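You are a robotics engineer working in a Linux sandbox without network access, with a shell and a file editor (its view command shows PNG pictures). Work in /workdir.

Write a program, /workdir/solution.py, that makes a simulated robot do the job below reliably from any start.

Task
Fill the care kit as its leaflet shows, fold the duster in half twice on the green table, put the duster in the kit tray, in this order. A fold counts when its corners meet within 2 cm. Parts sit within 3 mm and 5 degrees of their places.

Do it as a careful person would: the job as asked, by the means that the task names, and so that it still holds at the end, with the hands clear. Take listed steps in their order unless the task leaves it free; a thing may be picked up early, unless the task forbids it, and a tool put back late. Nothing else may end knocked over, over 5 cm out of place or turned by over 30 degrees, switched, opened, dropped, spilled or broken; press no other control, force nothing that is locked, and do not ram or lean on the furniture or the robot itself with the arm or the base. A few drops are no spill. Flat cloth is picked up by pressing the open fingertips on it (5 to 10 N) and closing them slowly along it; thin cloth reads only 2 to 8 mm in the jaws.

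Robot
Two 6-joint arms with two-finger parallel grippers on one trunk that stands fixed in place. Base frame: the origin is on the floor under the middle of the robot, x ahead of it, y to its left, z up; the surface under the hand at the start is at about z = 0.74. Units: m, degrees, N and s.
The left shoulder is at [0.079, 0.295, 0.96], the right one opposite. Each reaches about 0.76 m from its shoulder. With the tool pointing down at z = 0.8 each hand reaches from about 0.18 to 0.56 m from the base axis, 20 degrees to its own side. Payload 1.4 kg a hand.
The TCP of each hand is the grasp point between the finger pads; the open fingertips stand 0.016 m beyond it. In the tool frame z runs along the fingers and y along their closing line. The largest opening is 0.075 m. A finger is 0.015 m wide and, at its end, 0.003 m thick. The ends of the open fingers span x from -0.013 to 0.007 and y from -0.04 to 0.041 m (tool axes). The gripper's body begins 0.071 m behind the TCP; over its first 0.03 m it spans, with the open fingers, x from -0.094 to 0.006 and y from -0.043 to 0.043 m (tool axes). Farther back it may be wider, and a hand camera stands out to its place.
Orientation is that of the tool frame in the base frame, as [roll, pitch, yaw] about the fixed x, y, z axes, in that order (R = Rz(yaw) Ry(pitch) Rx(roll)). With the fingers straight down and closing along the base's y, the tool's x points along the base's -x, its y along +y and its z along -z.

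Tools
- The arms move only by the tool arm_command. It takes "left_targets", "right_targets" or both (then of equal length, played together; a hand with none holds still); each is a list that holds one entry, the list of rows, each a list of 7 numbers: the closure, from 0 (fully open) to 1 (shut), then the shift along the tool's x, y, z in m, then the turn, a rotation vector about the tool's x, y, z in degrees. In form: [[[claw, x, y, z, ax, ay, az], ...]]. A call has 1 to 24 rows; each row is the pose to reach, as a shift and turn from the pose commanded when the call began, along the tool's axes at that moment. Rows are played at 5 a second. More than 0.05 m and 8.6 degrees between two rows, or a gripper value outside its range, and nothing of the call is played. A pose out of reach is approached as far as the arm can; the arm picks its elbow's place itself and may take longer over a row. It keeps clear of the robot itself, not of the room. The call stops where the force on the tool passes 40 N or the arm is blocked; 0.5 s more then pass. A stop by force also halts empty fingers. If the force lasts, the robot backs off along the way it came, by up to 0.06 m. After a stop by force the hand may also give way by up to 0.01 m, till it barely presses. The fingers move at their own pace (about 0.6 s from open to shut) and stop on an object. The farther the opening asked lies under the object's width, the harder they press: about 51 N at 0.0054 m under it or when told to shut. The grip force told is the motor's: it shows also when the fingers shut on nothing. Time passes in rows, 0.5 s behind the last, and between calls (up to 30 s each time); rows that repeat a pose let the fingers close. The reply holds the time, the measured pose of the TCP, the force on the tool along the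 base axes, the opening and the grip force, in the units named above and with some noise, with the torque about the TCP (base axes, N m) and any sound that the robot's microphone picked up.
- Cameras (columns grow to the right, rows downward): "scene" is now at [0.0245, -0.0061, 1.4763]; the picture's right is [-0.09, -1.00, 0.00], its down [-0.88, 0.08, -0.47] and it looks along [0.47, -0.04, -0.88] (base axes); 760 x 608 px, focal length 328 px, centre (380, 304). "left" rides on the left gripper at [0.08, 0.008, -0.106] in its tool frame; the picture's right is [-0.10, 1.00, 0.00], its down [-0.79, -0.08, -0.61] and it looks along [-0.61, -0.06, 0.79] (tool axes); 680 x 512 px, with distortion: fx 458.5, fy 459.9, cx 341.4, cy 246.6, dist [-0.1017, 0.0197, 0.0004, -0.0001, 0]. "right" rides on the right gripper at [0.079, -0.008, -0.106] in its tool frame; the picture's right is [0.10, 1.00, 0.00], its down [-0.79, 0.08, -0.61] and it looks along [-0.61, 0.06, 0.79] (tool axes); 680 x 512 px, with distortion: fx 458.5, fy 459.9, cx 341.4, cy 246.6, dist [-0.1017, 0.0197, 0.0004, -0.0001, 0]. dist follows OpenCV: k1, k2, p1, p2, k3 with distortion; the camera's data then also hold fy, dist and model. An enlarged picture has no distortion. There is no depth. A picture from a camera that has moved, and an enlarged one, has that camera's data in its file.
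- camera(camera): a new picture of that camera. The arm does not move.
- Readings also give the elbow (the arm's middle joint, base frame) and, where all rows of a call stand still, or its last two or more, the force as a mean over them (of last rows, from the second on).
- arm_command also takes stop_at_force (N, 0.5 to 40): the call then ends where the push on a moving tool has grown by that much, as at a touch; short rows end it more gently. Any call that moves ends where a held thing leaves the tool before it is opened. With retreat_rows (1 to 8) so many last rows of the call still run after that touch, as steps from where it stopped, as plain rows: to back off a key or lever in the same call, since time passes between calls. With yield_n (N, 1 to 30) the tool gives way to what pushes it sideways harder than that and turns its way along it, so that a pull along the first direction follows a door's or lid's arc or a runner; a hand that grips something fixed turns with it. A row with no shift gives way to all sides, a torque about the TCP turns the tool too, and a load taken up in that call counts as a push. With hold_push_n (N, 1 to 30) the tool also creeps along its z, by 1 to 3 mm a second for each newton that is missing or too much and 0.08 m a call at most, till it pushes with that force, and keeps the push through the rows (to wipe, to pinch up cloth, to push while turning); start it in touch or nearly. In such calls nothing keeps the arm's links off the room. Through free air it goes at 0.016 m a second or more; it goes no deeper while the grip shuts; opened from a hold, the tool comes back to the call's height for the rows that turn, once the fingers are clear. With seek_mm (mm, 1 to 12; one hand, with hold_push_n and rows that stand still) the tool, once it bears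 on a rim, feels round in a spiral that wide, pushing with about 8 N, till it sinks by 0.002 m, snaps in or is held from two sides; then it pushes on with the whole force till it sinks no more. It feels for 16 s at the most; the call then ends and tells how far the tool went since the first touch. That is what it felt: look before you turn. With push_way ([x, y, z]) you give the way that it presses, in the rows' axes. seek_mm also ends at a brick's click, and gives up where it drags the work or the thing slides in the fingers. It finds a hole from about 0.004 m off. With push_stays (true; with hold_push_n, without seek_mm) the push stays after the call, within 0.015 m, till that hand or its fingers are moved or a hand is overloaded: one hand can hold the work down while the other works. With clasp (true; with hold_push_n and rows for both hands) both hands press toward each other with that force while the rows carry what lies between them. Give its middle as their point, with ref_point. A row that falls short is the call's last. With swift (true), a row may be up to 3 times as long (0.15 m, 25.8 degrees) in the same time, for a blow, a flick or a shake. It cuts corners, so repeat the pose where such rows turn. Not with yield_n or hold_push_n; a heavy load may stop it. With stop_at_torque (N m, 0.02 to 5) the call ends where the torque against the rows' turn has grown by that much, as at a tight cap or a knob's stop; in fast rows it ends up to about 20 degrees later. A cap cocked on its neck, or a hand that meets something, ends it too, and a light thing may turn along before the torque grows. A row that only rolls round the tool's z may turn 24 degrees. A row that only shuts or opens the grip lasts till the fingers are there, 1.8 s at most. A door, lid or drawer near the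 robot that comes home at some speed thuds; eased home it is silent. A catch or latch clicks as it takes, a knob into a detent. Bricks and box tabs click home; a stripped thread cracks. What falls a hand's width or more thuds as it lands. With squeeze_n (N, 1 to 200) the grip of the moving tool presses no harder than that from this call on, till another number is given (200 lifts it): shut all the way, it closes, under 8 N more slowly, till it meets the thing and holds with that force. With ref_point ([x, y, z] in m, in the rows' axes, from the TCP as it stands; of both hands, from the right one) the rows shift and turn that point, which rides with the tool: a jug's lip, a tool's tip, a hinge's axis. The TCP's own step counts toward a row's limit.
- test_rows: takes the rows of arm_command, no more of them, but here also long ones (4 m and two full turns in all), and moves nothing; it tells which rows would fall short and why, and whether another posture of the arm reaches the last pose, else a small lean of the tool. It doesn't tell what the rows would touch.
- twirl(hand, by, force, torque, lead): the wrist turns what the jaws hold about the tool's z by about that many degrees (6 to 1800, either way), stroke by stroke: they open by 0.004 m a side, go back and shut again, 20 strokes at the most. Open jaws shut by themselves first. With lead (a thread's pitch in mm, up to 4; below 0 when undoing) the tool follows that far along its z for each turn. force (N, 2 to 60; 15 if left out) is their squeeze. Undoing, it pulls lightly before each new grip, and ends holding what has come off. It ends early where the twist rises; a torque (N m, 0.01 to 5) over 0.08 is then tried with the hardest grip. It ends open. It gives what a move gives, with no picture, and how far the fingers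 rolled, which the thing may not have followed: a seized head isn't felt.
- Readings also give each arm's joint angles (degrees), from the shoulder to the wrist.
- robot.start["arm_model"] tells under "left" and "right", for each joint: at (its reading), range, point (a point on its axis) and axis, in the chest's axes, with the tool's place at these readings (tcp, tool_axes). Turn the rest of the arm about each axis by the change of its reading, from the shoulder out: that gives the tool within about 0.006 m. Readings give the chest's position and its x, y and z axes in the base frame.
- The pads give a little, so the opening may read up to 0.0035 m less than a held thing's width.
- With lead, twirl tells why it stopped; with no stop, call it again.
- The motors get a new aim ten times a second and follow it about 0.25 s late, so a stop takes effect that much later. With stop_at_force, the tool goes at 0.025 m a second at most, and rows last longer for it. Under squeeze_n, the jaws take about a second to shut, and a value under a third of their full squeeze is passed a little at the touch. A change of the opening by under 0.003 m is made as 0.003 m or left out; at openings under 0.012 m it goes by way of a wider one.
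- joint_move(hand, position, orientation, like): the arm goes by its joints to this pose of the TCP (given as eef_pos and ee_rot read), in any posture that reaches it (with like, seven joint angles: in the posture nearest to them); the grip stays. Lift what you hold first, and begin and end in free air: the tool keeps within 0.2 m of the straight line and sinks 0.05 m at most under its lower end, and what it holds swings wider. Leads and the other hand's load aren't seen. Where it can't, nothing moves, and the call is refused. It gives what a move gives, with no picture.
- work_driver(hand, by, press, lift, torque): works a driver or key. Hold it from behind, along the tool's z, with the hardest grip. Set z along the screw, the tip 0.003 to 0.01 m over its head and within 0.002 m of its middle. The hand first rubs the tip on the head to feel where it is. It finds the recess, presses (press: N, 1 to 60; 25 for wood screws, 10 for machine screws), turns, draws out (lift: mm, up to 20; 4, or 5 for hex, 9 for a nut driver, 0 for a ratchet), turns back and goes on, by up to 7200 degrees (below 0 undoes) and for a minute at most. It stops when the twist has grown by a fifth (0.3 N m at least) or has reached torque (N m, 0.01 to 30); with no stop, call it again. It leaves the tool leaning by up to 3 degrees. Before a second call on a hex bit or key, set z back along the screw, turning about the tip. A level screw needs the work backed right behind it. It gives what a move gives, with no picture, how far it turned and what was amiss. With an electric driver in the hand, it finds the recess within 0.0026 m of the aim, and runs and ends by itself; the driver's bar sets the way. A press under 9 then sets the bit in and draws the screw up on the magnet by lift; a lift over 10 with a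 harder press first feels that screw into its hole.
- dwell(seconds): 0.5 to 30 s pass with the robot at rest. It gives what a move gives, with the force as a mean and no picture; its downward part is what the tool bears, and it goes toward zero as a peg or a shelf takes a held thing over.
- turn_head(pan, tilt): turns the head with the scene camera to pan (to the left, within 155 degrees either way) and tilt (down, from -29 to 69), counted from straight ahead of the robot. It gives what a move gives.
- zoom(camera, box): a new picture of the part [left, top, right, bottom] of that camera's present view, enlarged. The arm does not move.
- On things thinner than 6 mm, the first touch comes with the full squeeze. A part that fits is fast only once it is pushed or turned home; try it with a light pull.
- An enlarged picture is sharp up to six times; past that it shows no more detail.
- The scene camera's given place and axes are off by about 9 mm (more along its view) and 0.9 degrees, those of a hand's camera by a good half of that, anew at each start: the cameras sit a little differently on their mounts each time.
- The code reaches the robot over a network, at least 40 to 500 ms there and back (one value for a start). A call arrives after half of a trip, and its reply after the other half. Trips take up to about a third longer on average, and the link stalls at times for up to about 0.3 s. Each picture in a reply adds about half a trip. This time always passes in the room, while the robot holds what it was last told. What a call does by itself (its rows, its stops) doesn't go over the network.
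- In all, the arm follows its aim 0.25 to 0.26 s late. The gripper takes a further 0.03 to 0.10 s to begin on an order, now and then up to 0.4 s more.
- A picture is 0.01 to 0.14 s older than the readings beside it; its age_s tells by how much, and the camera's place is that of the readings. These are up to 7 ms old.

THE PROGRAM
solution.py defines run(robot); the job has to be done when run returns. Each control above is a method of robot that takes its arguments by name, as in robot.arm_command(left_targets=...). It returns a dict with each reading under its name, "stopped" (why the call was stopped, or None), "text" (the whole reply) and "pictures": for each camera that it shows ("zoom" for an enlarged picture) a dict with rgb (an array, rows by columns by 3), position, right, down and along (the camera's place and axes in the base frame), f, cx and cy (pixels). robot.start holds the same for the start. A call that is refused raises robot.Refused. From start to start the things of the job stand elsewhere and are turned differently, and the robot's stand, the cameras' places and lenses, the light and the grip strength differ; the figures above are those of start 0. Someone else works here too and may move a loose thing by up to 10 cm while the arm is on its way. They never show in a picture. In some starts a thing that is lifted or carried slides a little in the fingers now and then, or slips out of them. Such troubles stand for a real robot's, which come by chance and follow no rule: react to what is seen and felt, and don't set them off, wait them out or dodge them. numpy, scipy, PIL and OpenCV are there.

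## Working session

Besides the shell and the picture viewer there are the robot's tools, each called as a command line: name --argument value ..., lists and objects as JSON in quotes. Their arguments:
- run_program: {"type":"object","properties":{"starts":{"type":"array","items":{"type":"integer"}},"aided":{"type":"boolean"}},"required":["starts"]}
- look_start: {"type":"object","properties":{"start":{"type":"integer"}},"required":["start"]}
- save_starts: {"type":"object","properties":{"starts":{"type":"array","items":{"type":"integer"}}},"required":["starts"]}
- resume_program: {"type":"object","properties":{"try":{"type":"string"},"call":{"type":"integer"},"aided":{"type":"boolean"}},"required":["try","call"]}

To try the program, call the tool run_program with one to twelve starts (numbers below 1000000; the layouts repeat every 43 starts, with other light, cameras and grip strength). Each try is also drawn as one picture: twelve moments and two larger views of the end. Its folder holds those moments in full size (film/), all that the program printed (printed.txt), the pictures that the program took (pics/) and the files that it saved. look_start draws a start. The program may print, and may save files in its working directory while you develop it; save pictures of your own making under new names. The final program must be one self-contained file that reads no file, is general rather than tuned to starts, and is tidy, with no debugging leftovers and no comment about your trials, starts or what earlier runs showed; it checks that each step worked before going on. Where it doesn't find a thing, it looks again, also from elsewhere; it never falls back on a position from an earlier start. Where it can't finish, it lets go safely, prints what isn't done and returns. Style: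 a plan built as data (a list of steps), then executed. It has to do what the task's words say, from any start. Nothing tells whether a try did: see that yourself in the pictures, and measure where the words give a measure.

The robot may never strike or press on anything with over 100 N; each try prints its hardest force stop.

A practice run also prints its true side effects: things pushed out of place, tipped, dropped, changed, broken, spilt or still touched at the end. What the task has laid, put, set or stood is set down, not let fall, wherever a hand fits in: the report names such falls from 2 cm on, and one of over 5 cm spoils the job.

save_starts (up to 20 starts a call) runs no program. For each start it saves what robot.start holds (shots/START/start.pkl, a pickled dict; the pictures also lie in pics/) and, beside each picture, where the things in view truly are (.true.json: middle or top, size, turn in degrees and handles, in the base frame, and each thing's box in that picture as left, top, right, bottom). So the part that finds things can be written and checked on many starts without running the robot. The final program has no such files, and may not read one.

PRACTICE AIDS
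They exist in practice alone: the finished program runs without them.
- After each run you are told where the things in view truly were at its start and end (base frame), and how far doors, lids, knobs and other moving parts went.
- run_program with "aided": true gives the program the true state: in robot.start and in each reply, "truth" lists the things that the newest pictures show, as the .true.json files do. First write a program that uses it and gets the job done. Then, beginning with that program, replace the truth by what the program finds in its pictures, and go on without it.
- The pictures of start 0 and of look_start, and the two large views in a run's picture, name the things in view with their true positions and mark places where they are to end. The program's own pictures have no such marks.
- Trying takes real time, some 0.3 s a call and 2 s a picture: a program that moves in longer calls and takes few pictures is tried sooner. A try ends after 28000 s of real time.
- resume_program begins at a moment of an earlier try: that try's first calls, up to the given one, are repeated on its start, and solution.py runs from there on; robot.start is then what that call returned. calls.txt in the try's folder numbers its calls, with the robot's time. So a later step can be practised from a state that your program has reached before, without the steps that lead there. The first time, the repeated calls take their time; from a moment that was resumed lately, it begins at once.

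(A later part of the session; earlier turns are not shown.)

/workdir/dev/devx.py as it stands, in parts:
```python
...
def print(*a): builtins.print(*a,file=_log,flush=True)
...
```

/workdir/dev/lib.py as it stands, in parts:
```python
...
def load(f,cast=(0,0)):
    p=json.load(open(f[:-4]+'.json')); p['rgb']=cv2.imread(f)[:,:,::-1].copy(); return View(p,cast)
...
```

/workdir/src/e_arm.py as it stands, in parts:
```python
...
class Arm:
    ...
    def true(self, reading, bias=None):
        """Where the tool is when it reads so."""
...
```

```bash
cd /workdir && cat src/a_head.py src/b_geom.py src/c_view.py src/d_things.py src/g_cell.py
```

```text
"""Fill the care kit as its leaflet shows, fold the duster twice and lay it in the kit tray."""
from collections import namedtuple

import cv2
import numpy as np
from scipy import ndimage
from scipy.spatial.transform import Rotation

# ---------------------------------------------------------------- geometry

UP = np.array([0.0, 0.0, 1.0])
TABLE_Z = 0.74


def unit(v):
    v = np.asarray(v, float)
    return v / np.maximum(np.linalg.norm(v, axis=-1, keepdims=True), 1e-12)


def norm(v):
    return np.linalg.norm(v, axis=-1)


def at_height(p, z):
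    return np.array([p[0], p[1], z])


def flat(v):
    return at_height(v, 0.0)


def bearing(v):
    return np.degrees(np.arctan2(v[1], v[0]))


def turned(rotvec):
    return cv2.Rodrigues(np.asarray(rotvec, float))[0]


def about_z(degrees):
    return turned(UP * np.radians(degrees))


def rotvec_of(matrix):
    return Rotation.from_matrix(matrix).as_rotvec()


def segment(a, b, n):
    """Points along a straight edge, with their tangents."""
    a, b = np.asarray(a, float), np.asarray(b, float)
    return a + (b - a) * (np.arange(n)[:, None] + 0.5) / n, np.tile(unit(b - a), (n, 1))


def arc(centre, radius, n, start=0.0, end=2 * np.pi, axes=np.eye(3)):
    """Points along a circular edge, with their tangents."""
    a = (start + (np.arange(n) + 0.5) / n * (end - start))[:, None]
    return (centre + radius * (np.cos(a) * axes[0] + np.sin(a) * axes[1]),
            np.cos(a) * axes[1] - np.sin(a) * axes[0])


def joined(edges):
    return np.vstack([e[0] for e in edges]), np.vstack([e[1] for e in edges])


def slopes(function, x, steps):
    """How a function changes along each of the steps, as columns."""
    value = function(x)
    return np.stack([(function(x + step * 1e-3) - value) / 1e-3 for step in steps], 1)


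def solve(residuals, x, mean, spread, scale, rounds=4):
    """Robust Gauss-Newton fit of x under a Gaussian prior, given as deviations or as a covariance.

    Returns x and its covariance.
    """
    root = np.diag(spread) if np.ndim(spread) == 1 else np.linalg.cholesky(spread)
    x, firmness = np.array(x, float), np.eye(len(x))
    for _ in range(rounds):
        r = residuals(x)
        if not len(r):
            break
        jacobian = slopes(residuals, x, root.T)
        weighted = jacobian.T / (scale ** 2 + r ** 2)
        firmness = weighted @ jacobian + np.eye(len(x))
        x -= root @ np.linalg.solve(firmness, weighted @ r + np.linalg.solve(root, x - mean))
    return x, root @ np.linalg.solve(firmness, root.T)


class Pose(namedtuple("Pose", "at axes")):
    """A place and an attitude; the columns of `axes` are the frame's x, y and z."""

    def shifted(self, by):
        return Pose(self.at + by, self.axes)

    def raised_to(self, z):
        return Pose(at_height(self.at, max(z, self.at[2])), self.axes)

    def outward(self, points):
        return self.at + np.asarray(points) @ self.axes.T

    def inward(self, points):
        return (np.asarray(points) - self.at) @ self.axes

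    def turned_about(self, point, turn):
        return Pose(point + turn @ (self.at - point), turn @ self.axes)

    def toward(self, other, share):
        return Pose(self.at + (other.at - self.at) * share,
                    self.axes @ turned(rotvec_of(self.axes.T @ other.axes) * share))

    def gap(self, other):
        """The shift and the rotation vector that lead to the other pose, in this one's axes."""
        return np.r_[self.inward(other.at), rotvec_of(self.axes.T @ other.axes)]


def attitude(heading, lean):
    """The tool pointing down, its tip leaning toward the heading, its closing line level."""
    return about_z(heading) @ turned([0.0, np.radians(180 - lean), 0.0])


def placing(tool_point, at, axes):
    """The pose that brings a point of the tool to a place."""
    return Pose(at - axes @ tool_point, axes)

# ---------------------------------------------------------------- pictures

class View:
    """A picture and its camera. The columns of `axes` are right, down and along.

    `tones` holds log brightness and the log ratios of red and of blue to green, less the colour cast.
    """

    def __init__(self, picture, cast=(0.0, 0.0)):
        self.rgb = np.asarray(picture["rgb"], np.float32)
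        self.eye = np.array(picture["position"], float)
        self.axes = Rotation.from_matrix(np.array([picture[k] for k in ("right", "down", "along")]).T).as_matrix()
        self.focal = np.array([picture["f"], picture.get("fy", picture["f"])])
        self.centre = np.array([picture["cx"], picture["cy"]]) - 0.5
        self.lens = np.array(picture.get("dist", (0.0, 0.0)), float)[:2]
        self.size = np.array(self.rgb.shape[1::-1])
        self.smooth = cv2.GaussianBlur(self.rgb, (0, 0), 0.9)
        red, green, blue = np.log(cv2.GaussianBlur(self.rgb, (0, 0), 1.2) + 8).transpose(2, 0, 1)
        self.tones = np.dstack([green, red - green - cast[0], blue - green - cast[1]]).astype(np.float32)

    def placed(self, eye, axes):
        view = object.__new__(View)
        view.__dict__.update(self.__dict__, eye=eye, axes=axes)
        return view

    def nudged(self, x):
        """The same picture, its camera shifted and turned along its own axes."""
        return self.placed(self.eye + self.axes @ x[:3], self.axes @ turned(x[3:6]))

    def bend(self, n):
        r2 = np.minimum((n * n).sum(-1, keepdims=True), 2.0)
        return 1 + self.lens[0] * r2 + self.lens[1] * r2 * r2

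    def project(self, points):
        v = (np.asarray(points) - self.eye) @ self.axes
        n = v[..., :2] / np.maximum(v[..., 2:], 1e-3)
        return n * self.bend(n) * self.focal + self.centre

    def ray(self, pixels):
        n = seen = (np.asarray(pixels, float) - self.centre) / self.focal
        for _ in range(6):
            n = seen / self.bend(n)
        return np.concatenate([n, np.ones_like(n[..., :1])], -1) @ self.axes.T

    def on_plane(self, pixels, z):
        ray = self.ray(pixels)
        return self.eye + ray * (z - self.eye[2]) / np.minimum(ray[..., 2:], -1e-3)

    def shows(self, pixels, margin=2):
        return ((pixels >= margin) & (pixels < self.size - 1 - margin)).all(-1)

    def pixels_per_mm(self, point):
        return self.focal[0] * 1e-3 / ((point - self.eye) @ self.axes[:, 2])

    def normals(self, points, tangents):
        """Where edge points appear, and the direction across the edge there."""
        pixels = self.project(points)
        along = unit(self.project(points + tangents * 1e-4) - pixels)
        return pixels, np.stack([-along[:, 1], along[:, 0]], 1)


def sample(image, pixels):
    """The image's values at a two-dimensional array of pixels."""
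    pixels = np.clip(pixels, -1, 4000).astype(np.float32)
    parts = [cv2.remap(image, pixels[i:i + 30000], None, cv2.INTER_LINEAR, borderMode=cv2.BORDER_REPLICATE)
             for i in range(0, len(pixels), 30000)]
    return np.concatenate(parts).reshape(*pixels.shape[:2], -1)


def largest_patch(mask):
    count, labels, stats, _ = cv2.connectedComponentsWithStats(mask.astype(np.uint8))
    return labels == 1 + stats[1:, cv2.CC_STAT_AREA].argmax() if count > 1 else np.zeros(mask.shape, bool)


def border(mask):
    """The pixels round a mask's largest patch, in order."""
    contours = cv2.findContours(mask.astype(np.uint8), cv2.RETR_EXTERNAL, cv2.CHAIN_APPROX_NONE)[0]
    return max(contours, key=cv2.contourArea)[:, 0].astype(float) if contours else np.zeros((0, 2))


Edges = namedtuple("Edges", "index pixels normals")


def find_edges(view, points, tangents, reach, image=None, free=None):
    """For each point of a model edge, the strongest edge in the picture within `reach` pixels across it."""
    image = view.smooth if image is None else image
    pixels, normals = view.normals(points, tangents)
    offsets = np.arange(-reach - 0.5, reach + 0.6, 0.5)
    profile = sample(image, pixels[:, None] + normals[:, None] * offsets[:, None])
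    slope = norm(profile[:, 2:] - profile[:, :-2])
    peak = np.clip(slope.argmax(1), 1, slope.shape[1] - 2)
    before, top, after = (slope[np.arange(len(peak)), peak + k] for k in (-1, 0, 1))
    offset = offsets[peak + 1] + 0.25 * (before - after) / np.minimum(before - 2 * top + after, -1e-6)
    good = (top >= before) & (top >= after) & (top > 1.5) & view.shows(pixels, reach + 1)
    if free is not None:
        good &= sample(free, pixels[:, None])[:, 0, 0] > 0.5
    return Edges(np.flatnonzero(good), (pixels + normals * offset[:, None])[good], normals[good])


def misfit(view, points, edges):
    """How many pixels the model's points lie off the edges found for them."""
    return ((view.project(points[edges.index]) - edges.pixels) * edges.normals).sum(1)


def best_shift(view, points, tangents, reach, image=None, free=None):
    """The shift in pixels that lays a model's edges best on the picture's."""
    image = view.smooth if image is None else image
    pixels, normals = view.normals(points, tangents)
    step = max(1.5, reach / 25)
    image = cv2.GaussianBlur(image, (0, 0), step / 1.5)
    steps = np.arange(-reach, reach + 0.1, step)
    shifts = np.stack(np.meshgrid(steps, steps), -1).reshape(-1, 1, 2)
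    at = pixels + shifts
    across = norm(sample(image, at + normals * step) - sample(image, at - normals * step))
    along = norm(sample(image, at + normals[:, ::-1] * (step, -step)) - sample(image, at - normals[:, ::-1] * (step, -step)))
    worth = (across - along) / (across + along + 12) * view.shows(at)
    if free is not None:
        worth *= sample(free, at)[..., 0]
    return shifts[worth.sum(1).argmax(), 0]


# ---------------------------------------------------------------- table and duster

TABLE_SIZE = np.array([0.616, 0.897])
TABLE_TONE = np.array([-0.12, -0.12])
DUSTER_SIDE = 0.323
DUSTER_Z = TABLE_Z + 0.001


def colour_cast(view):
    """The camera's colour cast, judged by the green table top."""
    pixels = np.stack(np.meshgrid(*(np.arange(0, n, 4) for n in view.size)), -1)
    level, red, blue = view.tones[::4, ::4].transpose(2, 0, 1)
    spot = view.on_plane(pixels, TABLE_Z)
    table = ((np.abs(spot[..., 0] - 0.53) < 0.3) & (np.abs(spot[..., 1]) < 0.55) & (level > 4.2)
             & (np.abs(red + blue + 0.26) < 0.09) & (np.abs(red - blue - 0.03) < 0.25))
    if table.sum() < 50:
        return np.zeros(2)
    return np.array([np.median(red[table]), np.median(blue[table])]) - TABLE_TONE


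def greenness(view):
    """About 1 on the green table, lit or in shadow, and 0 on everything else."""
    red, blue = view.tones[..., 1], view.tones[..., 2]
    return np.clip((-red - blue - 0.09) / 0.1, 0, 1) * np.clip((0.22 - red + blue) / 0.1, 0, 1)


def yellowness(view):
    """About 1 on the yellow duster and 0 on the table, the tray and the robot."""
    red, blue = view.tones[..., 1], view.tones[..., 2]
    return np.clip((-blue - 0.27) / 0.14, 0, 1) * np.clip((-red - blue - 0.27) / 0.1, 0, 1)


def table_corners(place):
    signs = np.array([[-1, 1], [-1, -1], [1, -1], [1, 1]])
    corners = np.c_[signs * TABLE_SIZE / 2, np.zeros(4)] @ about_z(np.degrees(place[2])).T
    return corners + (place[0], place[1], TABLE_Z)


def table_edges(place, near_side=True):
    c = table_corners(place)
    return joined([segment(c[i], c[(i + 1) % 4], 80) for i in range(0 if near_side else 1, 4)])


def find_table(view):
    """The table's middle and turn, roughly, or None."""
    cell, best = 0.005, (0.25, None)
    inner, outer = (np.round((TABLE_SIZE + grown) / cell / 2).astype(int) * 2 for grown in (0.0, 0.06))
    band = np.pad(np.pad(np.zeros(inner - 12), 6, constant_values=1), 6, constant_values=-1).astype(np.float32)
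    grid = np.stack(np.meshgrid(np.arange(-0.1, 1.3, cell), np.arange(-0.9, 0.9, cell), [TABLE_Z], indexing="ij"), -1)[:, :, 0]
    for turn in range(-20, 21, 2):
        spots = grid @ about_z(turn).T
        score = cv2.matchTemplate(sample(greenness(view), view.project(spots))[..., 0], band, cv2.TM_CCORR)
        score /= (band > 0).sum()
        if score.max() > best[0]:
            row, column = np.array(np.unravel_index(score.argmax(), score.shape)) + outer // 2
            best = score.max(), np.r_[spots[row, column, :2], np.radians(turn)]
    return best[1]


def fit_table(wide, close, place):
    """Lays the table's rim on its pictures. Returns the table's place and the scene camera's mounting error.

    The robot's stand may hide the near side, so that side counts only at the end, and only where it agrees.
    """
    mean = np.r_[np.zeros(6), place]
    sigma = np.r_[0.005, 0.005, 0.009, [0.009] * 3, 0.1, 0.1, 0.1]
    x, green = mean, {id(view): greenness(view) for view in [wide] + close}
    for views, reach, near_side in (([wide], 9, False), ([wide], 4, False), (close, 6, False), (close, 3, False),
                                    (close, 5, True), (close, 3, True)):
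        points, tangents = table_edges(x[6:], near_side)
        seen = []
        for view in views:
            edges = find_edges(view.nudged(x), points, tangents, reach, green[id(view)] * 100)
            sides = edges.pixels[:, None] + edges.normals[:, None] * np.array([-7, -4, 4, 7])[:, None]
            across = sample(green[id(view)], sides)[..., 0] if len(sides) else np.zeros((0, 4))
            clean = (across[:, :2].min(1) > 0.7) & (across[:, 2:].max(1) < 0.4)
            seen.append((view, Edges(*(part[clean] for part in edges))))

        def residuals(x):
            points = table_edges(x[6:], near_side)[0]
            return np.concatenate([misfit(view.nudged(x), points, edges) for view, edges in seen])

        x = solve(residuals, x, mean, sigma, reach / 3)[0]
    return x[6:], x[:6], int((np.abs(residuals(x)) < 1).sum())


def duster_rim(view, z=DUSTER_Z):
    """The duster's outline on the table, anticlockwise with a point every 4 mm, or None."""
    mask = cv2.morphologyEx((yellowness(view) > 0.5).astype(np.uint8), cv2.MORPH_OPEN, np.ones((3, 3)))
    pixels = border(mask)
    if len(pixels) < 100:
        return None
    points = ndimage.gaussian_filter1d(view.on_plane(pixels, z), 2, axis=0, mode="wrap")
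    way = np.r_[0, np.cumsum(norm(np.diff(points, axis=0)))]
    points = np.stack([np.interp(np.arange(0, way[-1], 0.004), way, c) for c in points.T], 1)
    tangents = unit(np.roll(points, -1, 0) - np.roll(points, 1, 0))
    edges = find_edges(view, points, tangents, 3)
    points[edges.index] = view.on_plane(edges.pixels, z)
    return points, tangents



def duster_corners(rim):
    """The four corners on an outline: near left, near right, far right, far left."""
    points = rim[0]
    turn = (cv2.minAreaRect((points[:, :2] * 1000).astype(np.float32))[2] + 45) % 90 - 45
    corners = []
    for way in (135, 225, 315, 45):
        tip = (points @ about_z(turn + way)[:, 0]).argmax()
        sides = [points[(tip + sign * np.arange(2, 7)) % len(points), :2] for sign in (-1, 1)]
        normals = np.array([np.linalg.svd(side - side.mean(0))[2][1] for side in sides])
        offsets = [normal @ (side.mean(0) - points[tip, :2]) for normal, side in zip(normals, sides)]
        step = np.linalg.lstsq(normals, offsets, rcond=0.3)[0]
        corners.append(points[tip] + np.r_[step, 0.0] * (norm(step) < 0.006))
    return np.array(corners)


def fingertip_pixels(view, expected):
    """Where the two dark fingertips end in a picture that has the duster behind them, or None."""
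    level, tips = view.smooth.max(2), []
    for column, row in expected.astype(int):
        left, top = max(column - 110, 0), max(row - 110, 0)
        window = level[top:row + 130, left:column + 110]
        dark, light = np.percentile(window, 3), np.median(window[:40])
        rows, columns = np.nonzero(largest_patch(window < (2 * dark + light) / 3))
        if light < 1.7 * dark or len(rows) < 500 or rows.min() < 5:
            return None
        tips.append([left + columns[rows <= rows.min() + 4].mean(), top + rows.min() - 1.0])
    return np.array(tips)


def contrast(view):
    """The picture as colour more than brightness, so that shadows count for little."""
    return view.tones * np.float32([25, 150, 150])


def fit_edges(view, prior, edges, free, least=40):
    """The nudge that lays known edges on a picture and its covariance, or None if too few of them match."""
    colours = contrast(view)
    wander = view.focal[0] * np.sqrt(np.trace(prior[3:, 3:]) + np.trace(prior[:3, :3]) / 0.3 ** 2)
    x = np.zeros(6)
    if wander > 15:
        shift = best_shift(view, *edges, min(3 * wander, 90), colours, free)
        x[3:5] = shift[::-1] * (1, -1) / view.focal
    for reach in [r for r in (20, 13, 9) if r < 2 * wander] + [6, 4, 3]:
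        found = find_edges(view.nudged(x), *edges, reach, colours if reach > 4 else None, free)
        x, spread = solve(lambda x: misfit(view.nudged(x), edges[0], found), x, np.zeros(6), prior, reach / 3)
    matching = (np.abs(misfit(view.nudged(x), edges[0], found)) < 1.2).sum()
    if matching < max(least, 0.6 * len(found.index)):
        return None
    return x, np.linalg.inv((np.linalg.inv(spread) + 7 * np.linalg.inv(prior)) / 8)


# ---------------------------------------------------------------- the workplace

HEAD_TILT = 54
# Where each hand looks at the duster from: ahead and outward of its middle, height, turn and lean.
SIGHTS = ((-0.10, 0.04, 0.97, 0, 0), (-0.03, 0.0, 0.93, 35, 10), (-0.14, 0.10, 0.89, 0, 28), (0.03, 0.10, 0.90, -30, 20),
          (0.08, 0.03, 0.88, 0, 30), (-0.06, -0.10, 0.88, 0, 14), (-0.10, 0.02, 0.88, -35, 4))


class Cell(Body):
    """The robot with what it knows of its table."""

    def __init__(self, robot):
        super().__init__(robot)
        self.head = self.table = self.rim = None
        self.mount, self.casts = np.zeros(6), {}

    def from_head(self, at=None, half_width=0.28):
        """A picture from the head, whole or enlarged about a point."""
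        box = None
        if at is not None:
            half = np.array([1.0, 0.8]) * half_width * 1000 * self.head.pixels_per_mm(at)
            middle = np.clip(self.head.project(at), half, self.head.size - half)
            box = np.r_[middle - half, middle + half]
        return View(self.picture("scene", box), self.casts["scene"]).nudged(self.mount)

    def from_hand(self, arm, box=None):
        """A picture from a hand, in the place that its readings give."""
        return View(self.picture(arm.name, box), self.casts.get(arm.name, (0.0, 0.0)))

    def survey_table(self):
        for arm in self.arms:
            self.park(arm)
        for pan, tilt in ((0, HEAD_TILT), (0, HEAD_TILT + 8), (10, HEAD_TILT), (-10, HEAD_TILT)):
            self.call("turn_head", pan=pan, tilt=tilt)
            picture = self.picture("scene")
            self.casts["scene"] = colour_cast(View(picture))
            self.head, self.mount = View(picture, self.casts["scene"]), np.zeros(6)
            place = find_table(self.head)
            if place is None:
                continue
            close = [self.from_head(at_height(place, TABLE_Z) + (x, y, 0)) for x in (-0.16, 0.16) for y in (0.25, -0.25)]
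            self.table, self.mount, matching = fit_table(self.head, close, place)
            if matching > 120:
                self.head = self.head.nudged(self.mount)
                return
        raise Trouble("the green table was not found")

    def survey_duster(self):
        rim = duster_rim(self.from_head())
        if rim is None:
            raise Trouble("the duster was not found")
        self.rim = duster_rim(self.from_head(rim[0].mean(0), 0.27))

    def landmarks(self):
        points, tangents = table_edges(self.table)
        open_side = (points[:, 0] < self.table[0]) | (points[:, 1] > self.table[1] + 0.2)
        return joined([self.rim, (points[open_side], tangents[open_side])])

    def sight(self, arm):
        """A picture from a hand, from which its arm learns where it truly is. None if nothing known is in it."""
        return arm.learn(self.from_hand(arm),
                         lambda view, prior: fit_edges(view, prior, self.landmarks(), arm.free_of_hand(view)))

    def find_fingertips(self, arm):
        middle = self.rim[0].mean(0)
        for height, back in ((0.88, 0.08), (0.91, 0.1), (0.86, 0.04)):
            self.travel(arm, leaning(arm, np.zeros(3), at_height(middle - back * unit(flat(middle - arm.base)), height)))
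            view = self.from_hand(arm, (150, 66, 530, 352))
            pixels = fingertip_pixels(view, view.project(arm.reading.outward(TIP_CORNERS)))
            if pixels is not None:
                return arm.learn_tips(view, pixels)
        raise Trouble(f"the {arm.name} fingertips could not be made out")

    def calibrate(self, arm):
        self.grip([arm], WIDEST)
        self.find_fingertips(arm)
        middle, seen = flat(self.rim[0].mean(0)), 0
        for ahead, outward, height, turn, lean in SIGHTS:
            pose = leaning(arm, np.zeros(3), middle + (ahead, outward * arm.side, height), turn * arm.side, lean)
            if pose is not None:
                self.travel(arm, pose)
                seen += self.sight(arm) is not None
        self.park(arm)
        if seen < 4:
            raise Trouble(f"the {arm.name} hand's camera did not recognise the table")
```

```bash
cd /workdir && cat dev/x2.py; cat dev/mont.py; cat mk.sh; ls runs/014_start27/pics | tail -20; for s in 0 7 8 20 26 40; do echo "== $s"; cat runs/013_start$s/log.txt | cut -c1-240; done
```

```text
def pinch(c,poses,w,force=7,n=10):
    c.grip(list(poses),w)
    for arm,p in poses.items(): c.travel(arm,p.shifted(UP*.03),height=.85)
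    low={a:p.shifted(UP*.008) for a,p in poses.items()}
    c.move({a:[p] for a,p in low.items()},step=.01); c.settle(low)
    way=np.mean([a.reading.axes.T@-UP for a in poses],0).tolist()
    c.grip(list(poses),w,6,hold_push_n=force,push_way=way); A=[mm(a.pose.outward(FINGERTIP)-p.outward(FINGERTIP)) for a,p in poses.items()]
    c.grip(list(poses),0,n,hold_push_n=force,push_way=way); W=[a.width for a in poses]
    c.grip(list(poses),0,3); B=[mm(a.pose.outward(FINGERTIP)-p.outward(FINGERTIP)) for a,p in poses.items()]
    print(' pinch',w,'pressed',A,'shut',B,'width',W,[a.width for a in poses])
def lay(c,poses,top,end,tag,w=.014):
    """top,end: shifts of the pinch"""
    way=unit(flat(end-top))
    up={a:[a.drawn_in(p.shifted(v)) for v in (UP*.03,flat(top)*.4+UP*top[2]*.75,top)] for a,p in poses.items()}
    print(' drawn',[mm(P[-1].at-poses[a].at-top) for a,P in up.items()])
    c.move(up,step=.02); print(' up',[a.width for a in poses]); cloth(c,tag+' up')
    for a in poses: c.picture(a.name)
    c.move({a:[p.shifted(top+(end-top)*.2+UP*.0),p.shifted(end)] for a,p in poses.items()},step=.015); cloth(c,tag+' laid')
    c.grip(list(poses),w,3)
    c.move({a:[p.shifted(end+way*.03+UP*.004),p.shifted(end+way*.035+UP*.04)] for a,p in poses.items()},step=.01)
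    for a in poses: c.picture(a.name)
    for a in poses: c.park(a)
def experiment(robot):
    s=layout(robot); c=setup(robot)
    w1,inset,lean,w2,off={0:(.05,.025,20,.05,0),7:(.04,.025,10,.07,0),8:(.05,.05,20,.05,.02),26:(.06,.04,30,.04,0),20:(.05,.08,30,.06,.035),40:(.04,.015,20,.06,-.01)}[s]
    K=duster_corners(c.rim); cloth(c,'start')
    mid={c.left:(K[0]+K[3])/2,c.right:(K[1]+K[2])/2}; ey=unit(mid[c.left]-mid[c.right]); ex=np.cross(ey,UP); M=K.mean(0)
    poses={a:placing(FINGERTIP,at_height(mid[a]-a.side*ey*inset,TABLE_Z),attitude(bearing(-a.side*ey),lean)) for a in c.arms}
    pinch(c,poses,w1); cloth(c,'pinched')
    x0=c.table[0]-.308+.05-M[0]
    lay(c,poses,ex*(x0-.02)+UP*.18,ex*(x0+.17)+UP*.006,'f1')
    C=cloth(c,'fold1'); print('GAPS',mm(C[0]-C[3]),mm(C[1]-C[2]))
    a=c.right; ey=unit(C[0]+C[3]-C[1]-C[2]); ey[2]=0; ex=np.cross(ey,UP); M=C.mean(0)+ex*(.078-off)
    poses={a:placing(FINGERTIP,at_height(M,TABLE_Z),attitude(bearing(ex),20))}
    pinch(c,poses,w2); y0=c.table[1]-.148+.06-M[1]
    lay(c,poses,ey*(y0+.19)+UP*.18,ey*y0+UP*.008,'f2',.018)
    C=cloth(c,'fold2'); print('SPREAD',mm(max(norm(p-q) for p in C for q in C)))
import sys,cv2,numpy as np,glob,os
def montage(files,cols,out,w=500,flip=True):
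    ims=[]
    for f in files:
        im=cv2.imread(f) if isinstance(f,str) else f
        if isinstance(f,str) and flip and ('left' in f or 'right' in f): im=im[::-1,::-1].copy()
        h=int(w*0.78); s=min(w/im.shape[1],h/im.shape[0])
        im=cv2.resize(im,None,fx=s,fy=s,interpolation=cv2.INTER_AREA)
        c=np.zeros((h,w,3),np.uint8); c[:im.shape[0],:im.shape[1]]=im[:h,:w]
        if isinstance(f,str): cv2.putText(c,os.path.basename(f)[:-4],(3,14),0,0.5,(0,0,255),1)
        ims.append(c)
    while len(ims)%cols: ims.append(ims[0]*0)
    cv2.imwrite(out,np.vstack([np.hstack(ims[i:i+cols]) for i in range(0,len(ims),cols)]))
if __name__=='__main__':
    montage(sys.argv[3:],int(sys.argv[1]),'/workdir/pics/m.png',int(sys.argv[2]))
#!/bin/sh
cd /workdir; cat src/*.py dev/devx.py "$@" > solution.py; python3 -m py_compile solution.py
087_zoom.json
087_zoom.png
088_scene.json
088_scene.png
089_zoom.json
089_zoom.png
102_zoom.json
102_zoom.png
104_zoom.json
104_zoom.png
115_zoom.json
115_zoom.png
116_scene.json
116_scene.png
117_zoom.json
117_zoom.png
130_zoom.json
130_zoom.png
138_zoom.json
138_zoom.png
== 0
start [[247, 201, 1], [262, -123, 1], [585, -115, 1], [570, 208, 1]] top 0.743 open 1.0
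 pinch 0.05 pressed [[-1.4, 0.3, 0.1], [-1.2, -0.5, -0.8]] shut [[2.7, -3.1, 1.0], [3.0, 3.3, 0.6]] width [0.0045, 0.0047] [0.002, 0.0018]
pinched [[268, 200, 1], [286, -124, 1], [542, -128, 1], [555, 193, 1]] top 0.759 open 0.87
 drawn [[0.0, -0.0, 0.0], [-0.0, -0.0, 0.0]]
 up [0.002, 0.0018]
f1 up [[236, 200, 38], [254, -121, 36], [264, -140, 58], [244, 176, 39]] top 0.935 open 0.1
f1 laid [[290, 203, 1], [309, -119, 1], [354, -140, 1], [300, 178, 1]] top 0.764 open 0.48
fold1 [[291, 203, 1], [310, -120, 1], [354, -140, 1], [300, 178, 1]] top 0.76 open 0.53
GAPS [-8.4, 24.9, 0.0] [-44.3, 19.2, 0.0]
 pinch 0.05 pressed [[0.7, 1.2, -0.6]] shut [[4.3, 5.0, -0.2]] width [0.0025] [0.0025]
 drawn [[-35.7, -43.2, 0.0]]
 up [0.0025]
f2 up [[286, 51, 15], [290, 24, 26], [315, 28, 7], [295, 37, 34]] top 0.937 open 0.08
f2 laid [[322, 52, 1], [335, 15, 1], [353, 43, 1], [335, 23, 1]] top 0.791 open 0.25
fold2 [[320, 33, 1], [335, 5, 1], [353, 32, 1], [336, 12, 1]] top 0.791 open 0.26
SPREAD 33.0
real 249
== 7
start [[271, 139, 1], [283, -185, 1], [606, -178, 1], [594, 144, 1]] top 0.743 open 1.0
 pinch 0.04 pressed [[-1.5, 0.3, 0.1], [-0.2, 0.4, -0.8]] shut [[0.7, 0.2, 0.1], [0.4, 0.2, -0.4]] width [0.0023, 0.0021] [0.0023, 0.0021]
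pinched [[292, 139, 1], [305, -185, 1], [589, -179, 1], [572, 145, 1]] top 0.757 open 0.91
 drawn [[0.0, 0.0, -0.0], [-0.0, -0.0, -0.0]]
 up [0.0023, 0.0021]
f1 up [[252, 135, 32], [260, -188, 31], [273, -193, 32], [260, 128, 37]] top 0.932 open 0.08
f1 laid [[293, 140, 1], [308, -184, 1], [314, -188, 1], [301, 131, 1]] top 0.764 open 0.5
fold1 [[293, 139, 1], [308, -184, 1], [314, -188, 1], [301, 130, 1]] top 0.754 open 0.53
GAPS [-8.2, 8.9, 0.0] [-6.1, 3.9, 0.0]
 pinch 0.07 pressed [[0.2, -0.6, 0.4]] shut [[4.8, 1.5, 0.6]] width [0.0027] [0.0027]
 drawn [[-29.8, -32.4, 0.0]]
 up [0.0027]
f2 up [[284, 34, 39], [289, -38, 53], [286, -19, 44], [310, 23, 33]] top 0.948 open 0.1
f2 laid [[322, -9, 1], [315, -62, 1], [317, -46, 1], [348, -10, 1]] top 0.796 open 0.22
fold2 [[321, -37, 1], [314, -86, 1], [316, -71, 1], [344, -35, 1]] top 0.782 open 0.26
SPREAD 58.8
real 214
== 8
start [[267, 185, 1], [264, -139, 1], [587, -147, 1], [590, 176, 1]] top 0.743 open 1.0
 pinch 0.05 pressed [[1.2, -0.4, 0.1], [0.1, 1.3, -1.1]] shut [[3.6, -2.2, 0.6], [1.4, 4.0, -0.4]] width [0.0018, 0.0057] [0.0018, 0.0057]
pinched [[287, 185, 1], [285, -139, 1], [565, -149, 1], [570, 174, 1]] top 0.769 open 0.91
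 drawn [[0.0, -0.0, 0.0], [-0.0, 0.0, 0.0]]
 up [0.0018, 0.0018]
f1 up [[262, 185, 27], [252, -137, 33], [262, -140, 31], [265, 175, 34]] top 0.932 open 0.09
f1 laid [[301, 186, 1], [297, -138, 1], [306, -141, 1], [315, 180, 1]] top 0.767 open 0.49
fold1 [[301, 186, 1], [299, -138, 1], [306, -141, 1], [315, 180, 1]] top 0.758 open 0.53
GAPS [-14.0, 6.1, 0.0] [-7.0, 3.0, 0.0]
 pinch 0.05 pressed [[-0.1, -0.7, -0.3]] shut [[3.7, 0.8, -0.2]] width [0.0021] [0.0021]
 drawn [[-85.5, -105.8, 0.0]]
 up [0.0021]
f2 up [[168, -23, 63], [192, -68, 56], [191, -61, 51], [190, -19, 54]] top 0.946 open 0.1
f2 laid [[259, 11, 1], [272, -9, 1], [269, -4, 1], [282, 16, 1]] top 0.785 open 0.24
fold2 [[255, 1, 1], [272, -9, 1], [268, -3, 1], [276, 7, 2]] top 0.764 open 0.26
SPREAD 21.9
real 223
== 20
start [[241, 158, 1], [263, -165, 1], [585, -151, 1], [564, 171, 1]] top 0.743 open 1.0
 pinch 0.05 pressed [[0.4, -1.8, 0.7], [-0.1, 1.1, -0.2]] shut [[6.5, -6.9, 2.2], [3.6, 4.8, 1.5]] width [0.0059, 0.0046] [0.0017, 0.0017]
pinched [[265, 161, 1], [285, -163, 1], [566, -150, 1], [543, 170, 1]] top 0.77 open 0.91
 drawn [[0.0, -0.0, 0.0], [0.0, -0.0, 0.0]]
 up [0.0017, 0.0017]
f1 up [[220, 144, 33], [262, -159, 30], [265, -147, 26], [251, 148, 42]] top 0.937 open 0.12
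f1 laid [[283, 157, 1], [307, -163, 1], [307, -152, 1], [301, 152, 1]] top 0.77 open 0.49
fold1 [[283, 157, 1], [307, -163, 1], [307, -152, 1], [301, 152, 1]] top 0.758 open 0.53
GAPS [-18.0, 5.1, 0.0] [-0.0, -11.0, 0.0]
 pinch 0.06 pressed [[0.5, -0.5, -0.5]] shut [[3.6, 0.8, -0.2]] width [0.0021] [0.0021]
 drawn [[-40.7, -54.5, 0.0]]
 up [0.0021]
f2 up [[213, 25, 66], [270, 6, 34], [271, 10, 30], [252, 23, 35]] top 0.936 open 0.1
f2 laid [[257, -14, 1], [310, 6, 1], [315, 10, 2], [295, 14, 1]] top 0.779 open 0.28
fold2 [[251, -38, 1], [307, -7, 1], [311, -3, 2], [291, -4, 1]] top 0.774 open 0.3
SPREAD 70.0
real 250
== 26
start [[269, 157, 1], [262, -166, 1], [585, -180, 1], [592, 143, 1]] top 0.743 open 1.0
 pinch 0.06 pressed [[0.4, -1.4, -0.8], [0.6, 1.6, 0.3]] shut [[1.9, -8.3, 0.7], [5.6, 8.5, 2.1]] width [0.0052, 0.0058] [0.0016, 0.0018]
pinched [[306, 158, 1], [292, -166, 1], [554, -184, 1], [572, 138, 1]] top 0.76 open 0.85
 drawn [[0.0, -0.0, 0.0], [0.0, -0.0, 0.0]]
 up [0.0016, 0.0018]
f1 up [[268, 156, 53], [234, -129, 40], [267, -182, 59], [282, 124, 22]] top 0.938 open 0.14
f1 laid [[328, 157, 1], [311, -161, 1], [373, -183, 1], [315, 122, 1]] top 0.768 open 0.47
fold1 [[340, 173, 1], [312, -146, 1], [374, -171, 1], [317, 136, 1]] top 0.765 open 0.52
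GAPS [22.6, 37.2, 0.0] [-61.3, 24.3, 0.0]
 pinch 0.04 pressed [[0.3, -0.7, 0.2]] shut [[4.8, 1.7, 0.7]] width [0.002] [0.002]
 drawn [[-37.8, -35.7, 0.0]]
 up [0.002]
f2 up [[323, 28, 18], [302, -6, 28], [325, -40, 10], [328, 14, 31]] top 0.929 open 0.1
f2 laid [[354, -5, 1], [328, -108, 3], [340, -78, 1], [360, -25, 1]] top 0.786 open 0.22
fold2 [[355, -8, 1], [328, -108, 3], [336, -75, 1], [360, -27, 1]] top 0.787 open 0.24
SPREAD 103.9
real 249
== 40
start [[238, 135, 1], [260, -188, 1], [583, -172, 1], [561, 150, 1]] top 0.743 open 1.0
 pinch 0.04 pressed [[-0.5, 0.4, -0.0], [-0.7, -0.3, 0.3]] shut [[2.7, -2.1, -0.1], [0.1, 1.0, 0.3]] width [0.0018, 0.0018] [0.0018, 0.0018]
pinched [[259, 137, 1], [281, -187, 1], [564, -175, 1], [543, 147, 1]] top 0.756 open 0.93
 drawn [[0.0, -0.0, 0.0], [-0.0, 0.0, 0.0]]
 up [0.0018, 0.0018]
f1 up [[229, 138, 34], [252, -185, 30], [255, -191, 30], [245, 131, 37]] top 0.931 open 0.09
f1 laid [[285, 138, 1], [307, -185, 1], [312, -188, 1], [294, 130, 1]] top 0.764 open 0.48
fold1 [[285, 137, 1], [306, -185, 1], [312, -188, 1], [294, 129, 1]] top 0.754 open 0.53
GAPS [-9.1, 8.9, 0.0] [-6.0, 2.9, 0.0]
 pinch 0.06 pressed [[-1.2, -0.7, 0.4]] shut [[2.2, 1.3, 0.8]] width [0.0016] [0.0016]
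 drawn [[-46.5, -49.6, 0.0]]
 up [0.0016]
f2 up [[292, 40, 16], [267, -25, 25], [360, -104, 1], [341, 60, 1]] top 0.929 open 0.17
f2 laid [[337, 1, 2], [303, -94, 2], [350, -108, 1], [364, 54, 1]] top 0.796 open 0.22
fold2 [[341, -11, 3], [302, -99, 2], [349, -113, 1], [369, 46, 1]] top 0.798 open 0.24
SPREAD 159.7
real 200
```

View /workdir/runs/014_start27/film.png

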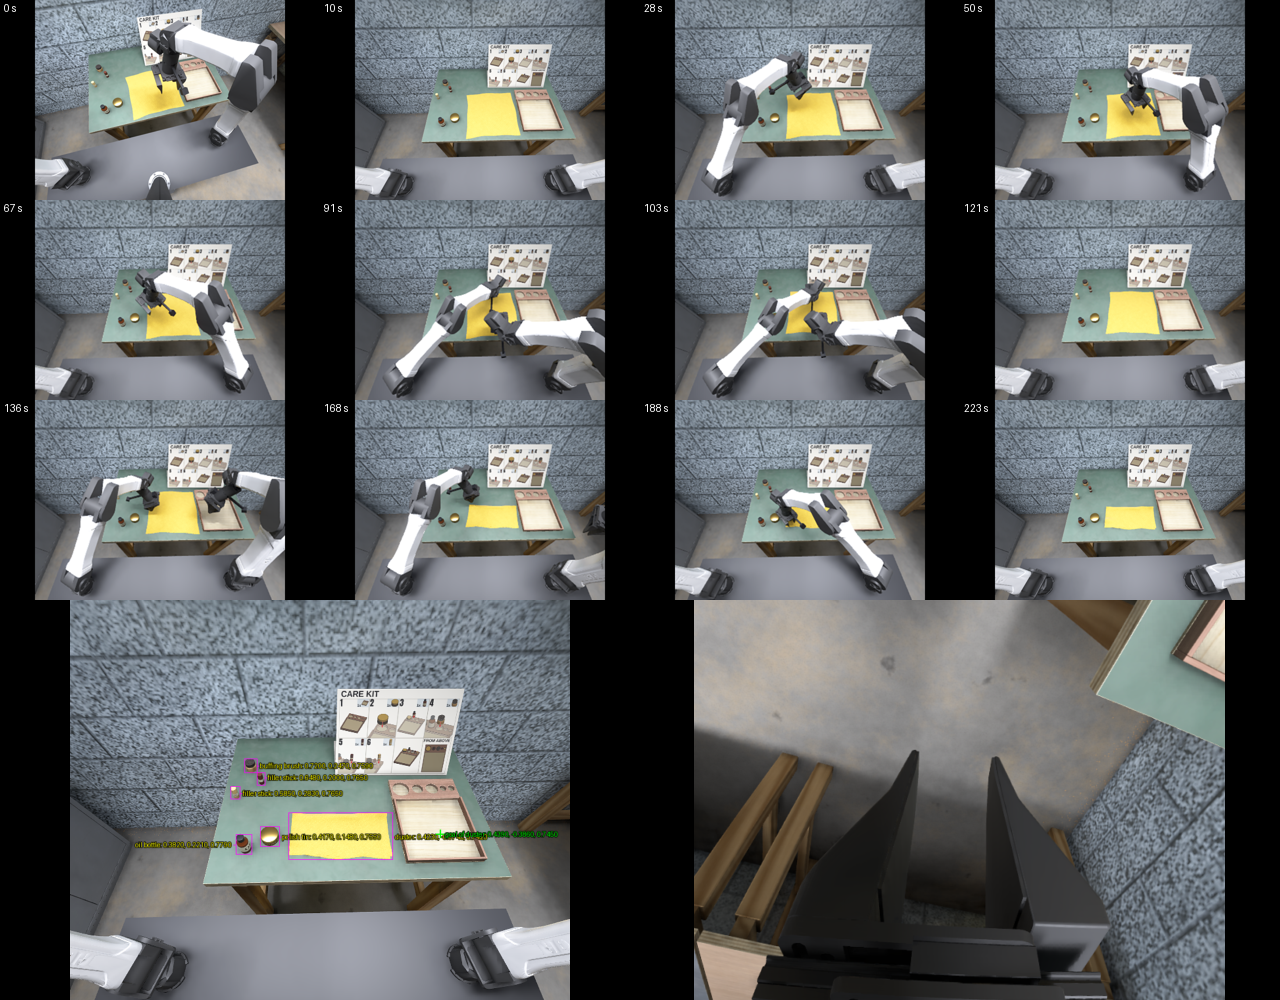

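```bash
cd /workdir && ls runs/013_start7/pics | grep png | tail -16 | tr '\n' ' '; F=$(ls runs/013_start7/pics/*zoom.png | tail -7); G=$(ls runs/013_start8/pics/*zoom.png | tail -2); python3 dev/mont.py 3 520 $F $G
```

```text
054_right.png 056_right.png 060_zoom.png 077_zoom.png 079_zoom.png 080_left.png 082_right.png 084_zoom.png 088_left.png 089_right.png 096_zoom.png 107_zoom.png 108_right.png 111_zoom.png 114_right.png 117_zoom.png 
```

View /workdir/pics/m.png

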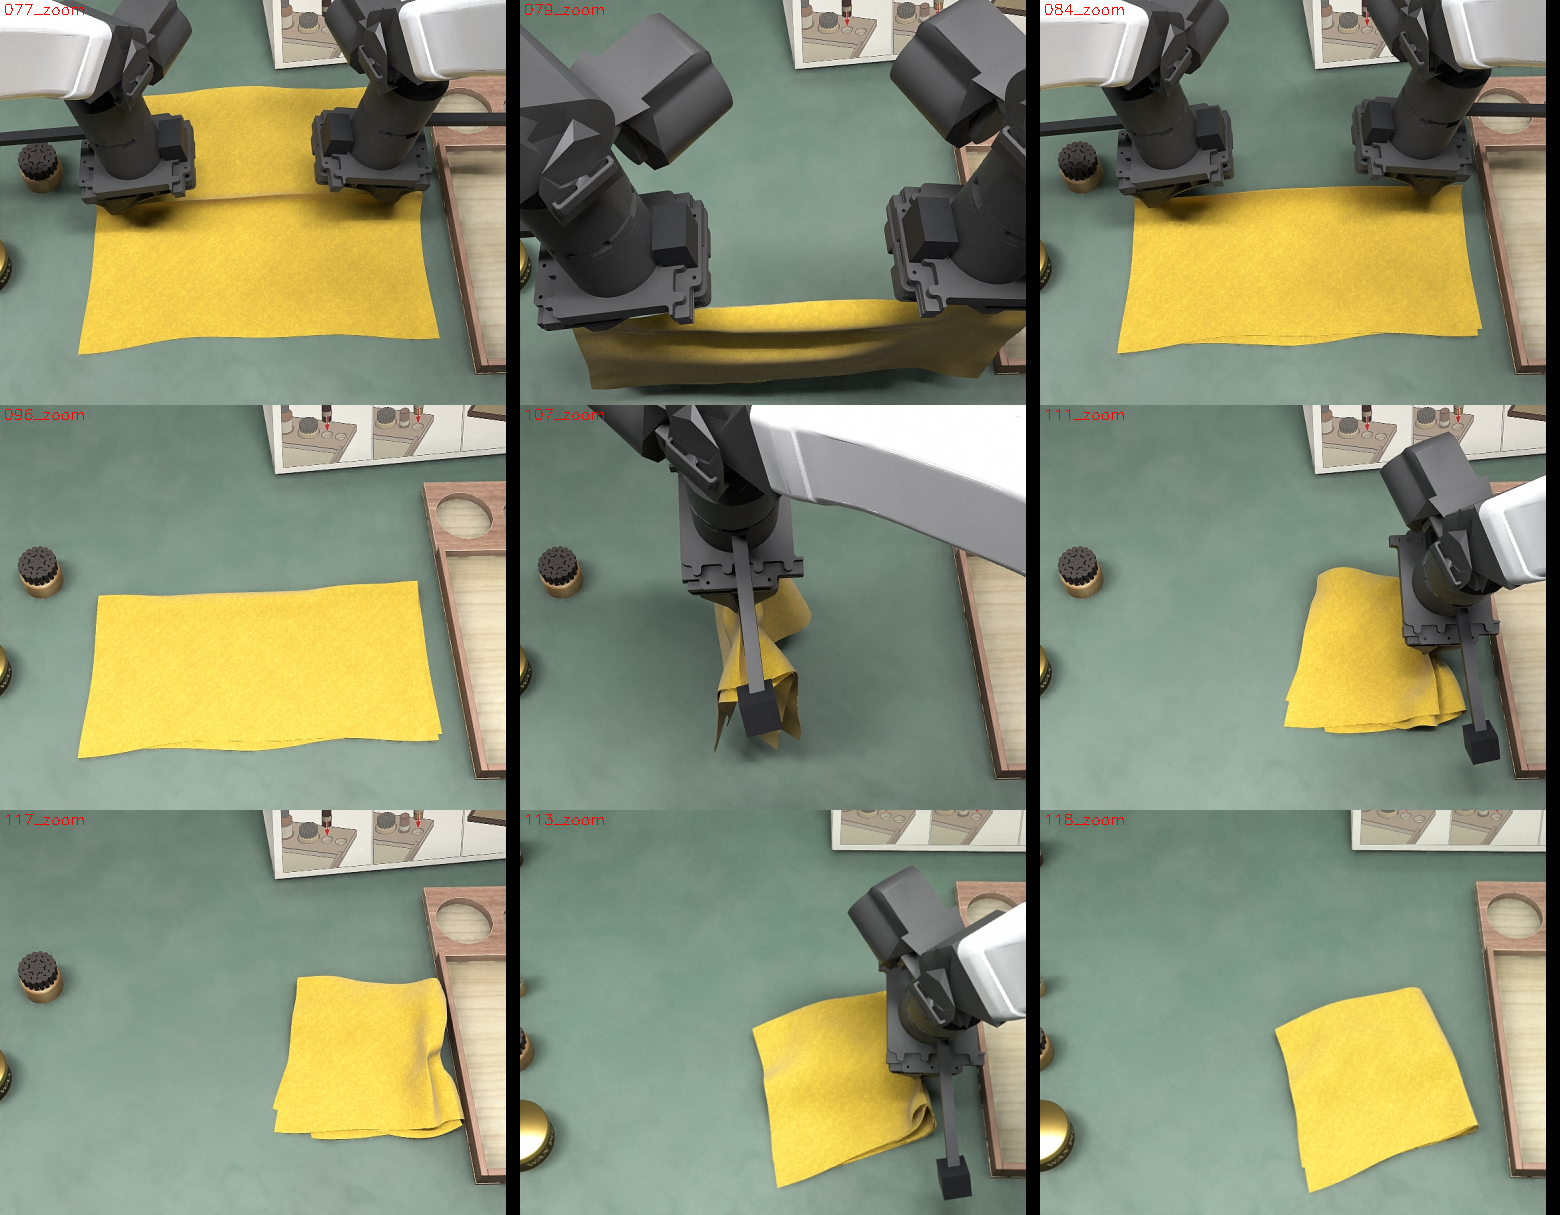

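```bash
cd /workdir && cat dev/lib.py | head -50; python3 - <<'E'
import pickle,json,glob
s=pickle.load(open('shots/0/start.pkl','rb'))
for j in s['arm_model']['left']['joints'] if isinstance(s['arm_model']['left'],dict) and 'joints' in s['arm_model']['left'] else [s['arm_model']['left']]: print(j)
print([t for t in json.load(open(glob.glob('shots/0/pics/*scene.true.json')[0])) if 'duster' in str(t)][:1] if glob.glob('shots/0/pics/*scene.true.json') else 0)
E
grep -n "fall\|short\|reach\|itself" runs/014_start14/replies.txt | cut -c1-260 | head -12
```

```text
import glob, json, pickle, sys, os, time
for f in sorted(glob.glob('/workdir/src/*.py')): exec(compile(open(f).read(),f,'exec'))
np.set_printoptions(precision=4,suppress=True,linewidth=170)
sys.path.insert(0,'/workdir/dev')
from mont import montage
def load(f,cast=(0,0)):
    p=json.load(open(f[:-4]+'.json')); p['rgb']=cv2.imread(f)[:,:,::-1].copy(); return View(p,cast)
def rundir(s,run): return f'/workdir/runs/{run}_start{s}/'
def files(s,run): return sorted(glob.glob(rundir(s,run)+'pics/*.png'))[3:]
def truth0(s):
    return json.load(open(f'/workdir/shots/{s%43}/pics/000_scene.true.json'))['things']
def draw(view,P=None,col=(255,0,0),im=None,px=None):
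    if im is None: im=np.ascontiguousarray(view.rgb[:,:,::-1].astype(np.uint8))
    for u in (view.project(P) if px is None else px):
        if abs(u).max()<5000: cv2.circle(im,tuple(np.round(u).astype(int)),1,col,-1)
    return im
SURV=[(s,'010') for s in [1,2,5,11,13,16,20,27,31,36,39,42]]+[(s,'011') for s in [3,7,14,22,25,37]]

def scene_views(s,run,n=5):
    F=files(s,run)[:n]; cast=colour_cast(load(F[0])); return [load(f,cast) for f in F]
def gray(m): return cv2.cvtColor((m*255).astype(np.uint8),8)
{'at': [14.47, 11.15, 0.0, 97.55, 71.04, 90.28, 14.2], 'range': [[-148.0, 173.0], [-88.0, 118.0], [0.0, 0.0], [2.0, 175.0], [-88.0, 88.0], [2.0, 178.0], [-118.0, 118.0]], 'point': [[0.06, 0.3, -0.0409], [0.0794, 0.295, 0.0], [0.0794, 0.295, 0.0], [0.1288, 0.2822, 0.259], [0.3721, 0.2194, 0.2373], [0.4107, 0.2095, 0.1634], [0.3727, 0.2195, 0.128]], 'axis': [[0.0, 0.0, -1.0], [0.2498, 0.9683, 0.0], [0.0, 0.0, 0.0], [0.2498, 0.9683, 0.0], [0.2498, 0.9683, 0.0], [0.9683, -0.2498, 0.0044], [-0.0055, -0.0036, 1.0]], 'slides': [False, False, False, False, False, False, False], 'tcp': [0.3294, 0.2202, -0.0033], 'tool_axes': [[-1.0, 0.0046, -0.0054], [0.0046, 1.0, 0.0036], [0.0055, 0.0036, -1.0]]}
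[]
643:right hand out of reach, approached as far as the arm can: row 21 (row 21: the arm would meet the other arm; short by 0.012 m and 1.0 degrees)
831:right hand out of reach, approached as far as the arm can: row 8 (row 8: the arm would meet the other arm; short by 0.015 m and 0.0 degrees)
927:right hand out of reach, approached as far as the arm can: row 3 (row 3: the arm would meet the other arm; short by 0.026 m and 0.0 degrees)
1280:right hand out of reach, approached as far as the arm can: row 13 (row 13: the arm can't take that pose from this posture; short by 0.004 m and 0.0 degrees)
1355:right hand out of reach, approached as far as the arm can: row 8 (row 8: joint 6 at its end (1 is at the shoulder); short by 0.017 m and 5.0 degrees)
1379:right hand out of reach, approached as far as the arm can: row 1 (row 1: joint 6 at its end (1 is at the shoulder); short by 0.032 m and 8.0 degrees)
```

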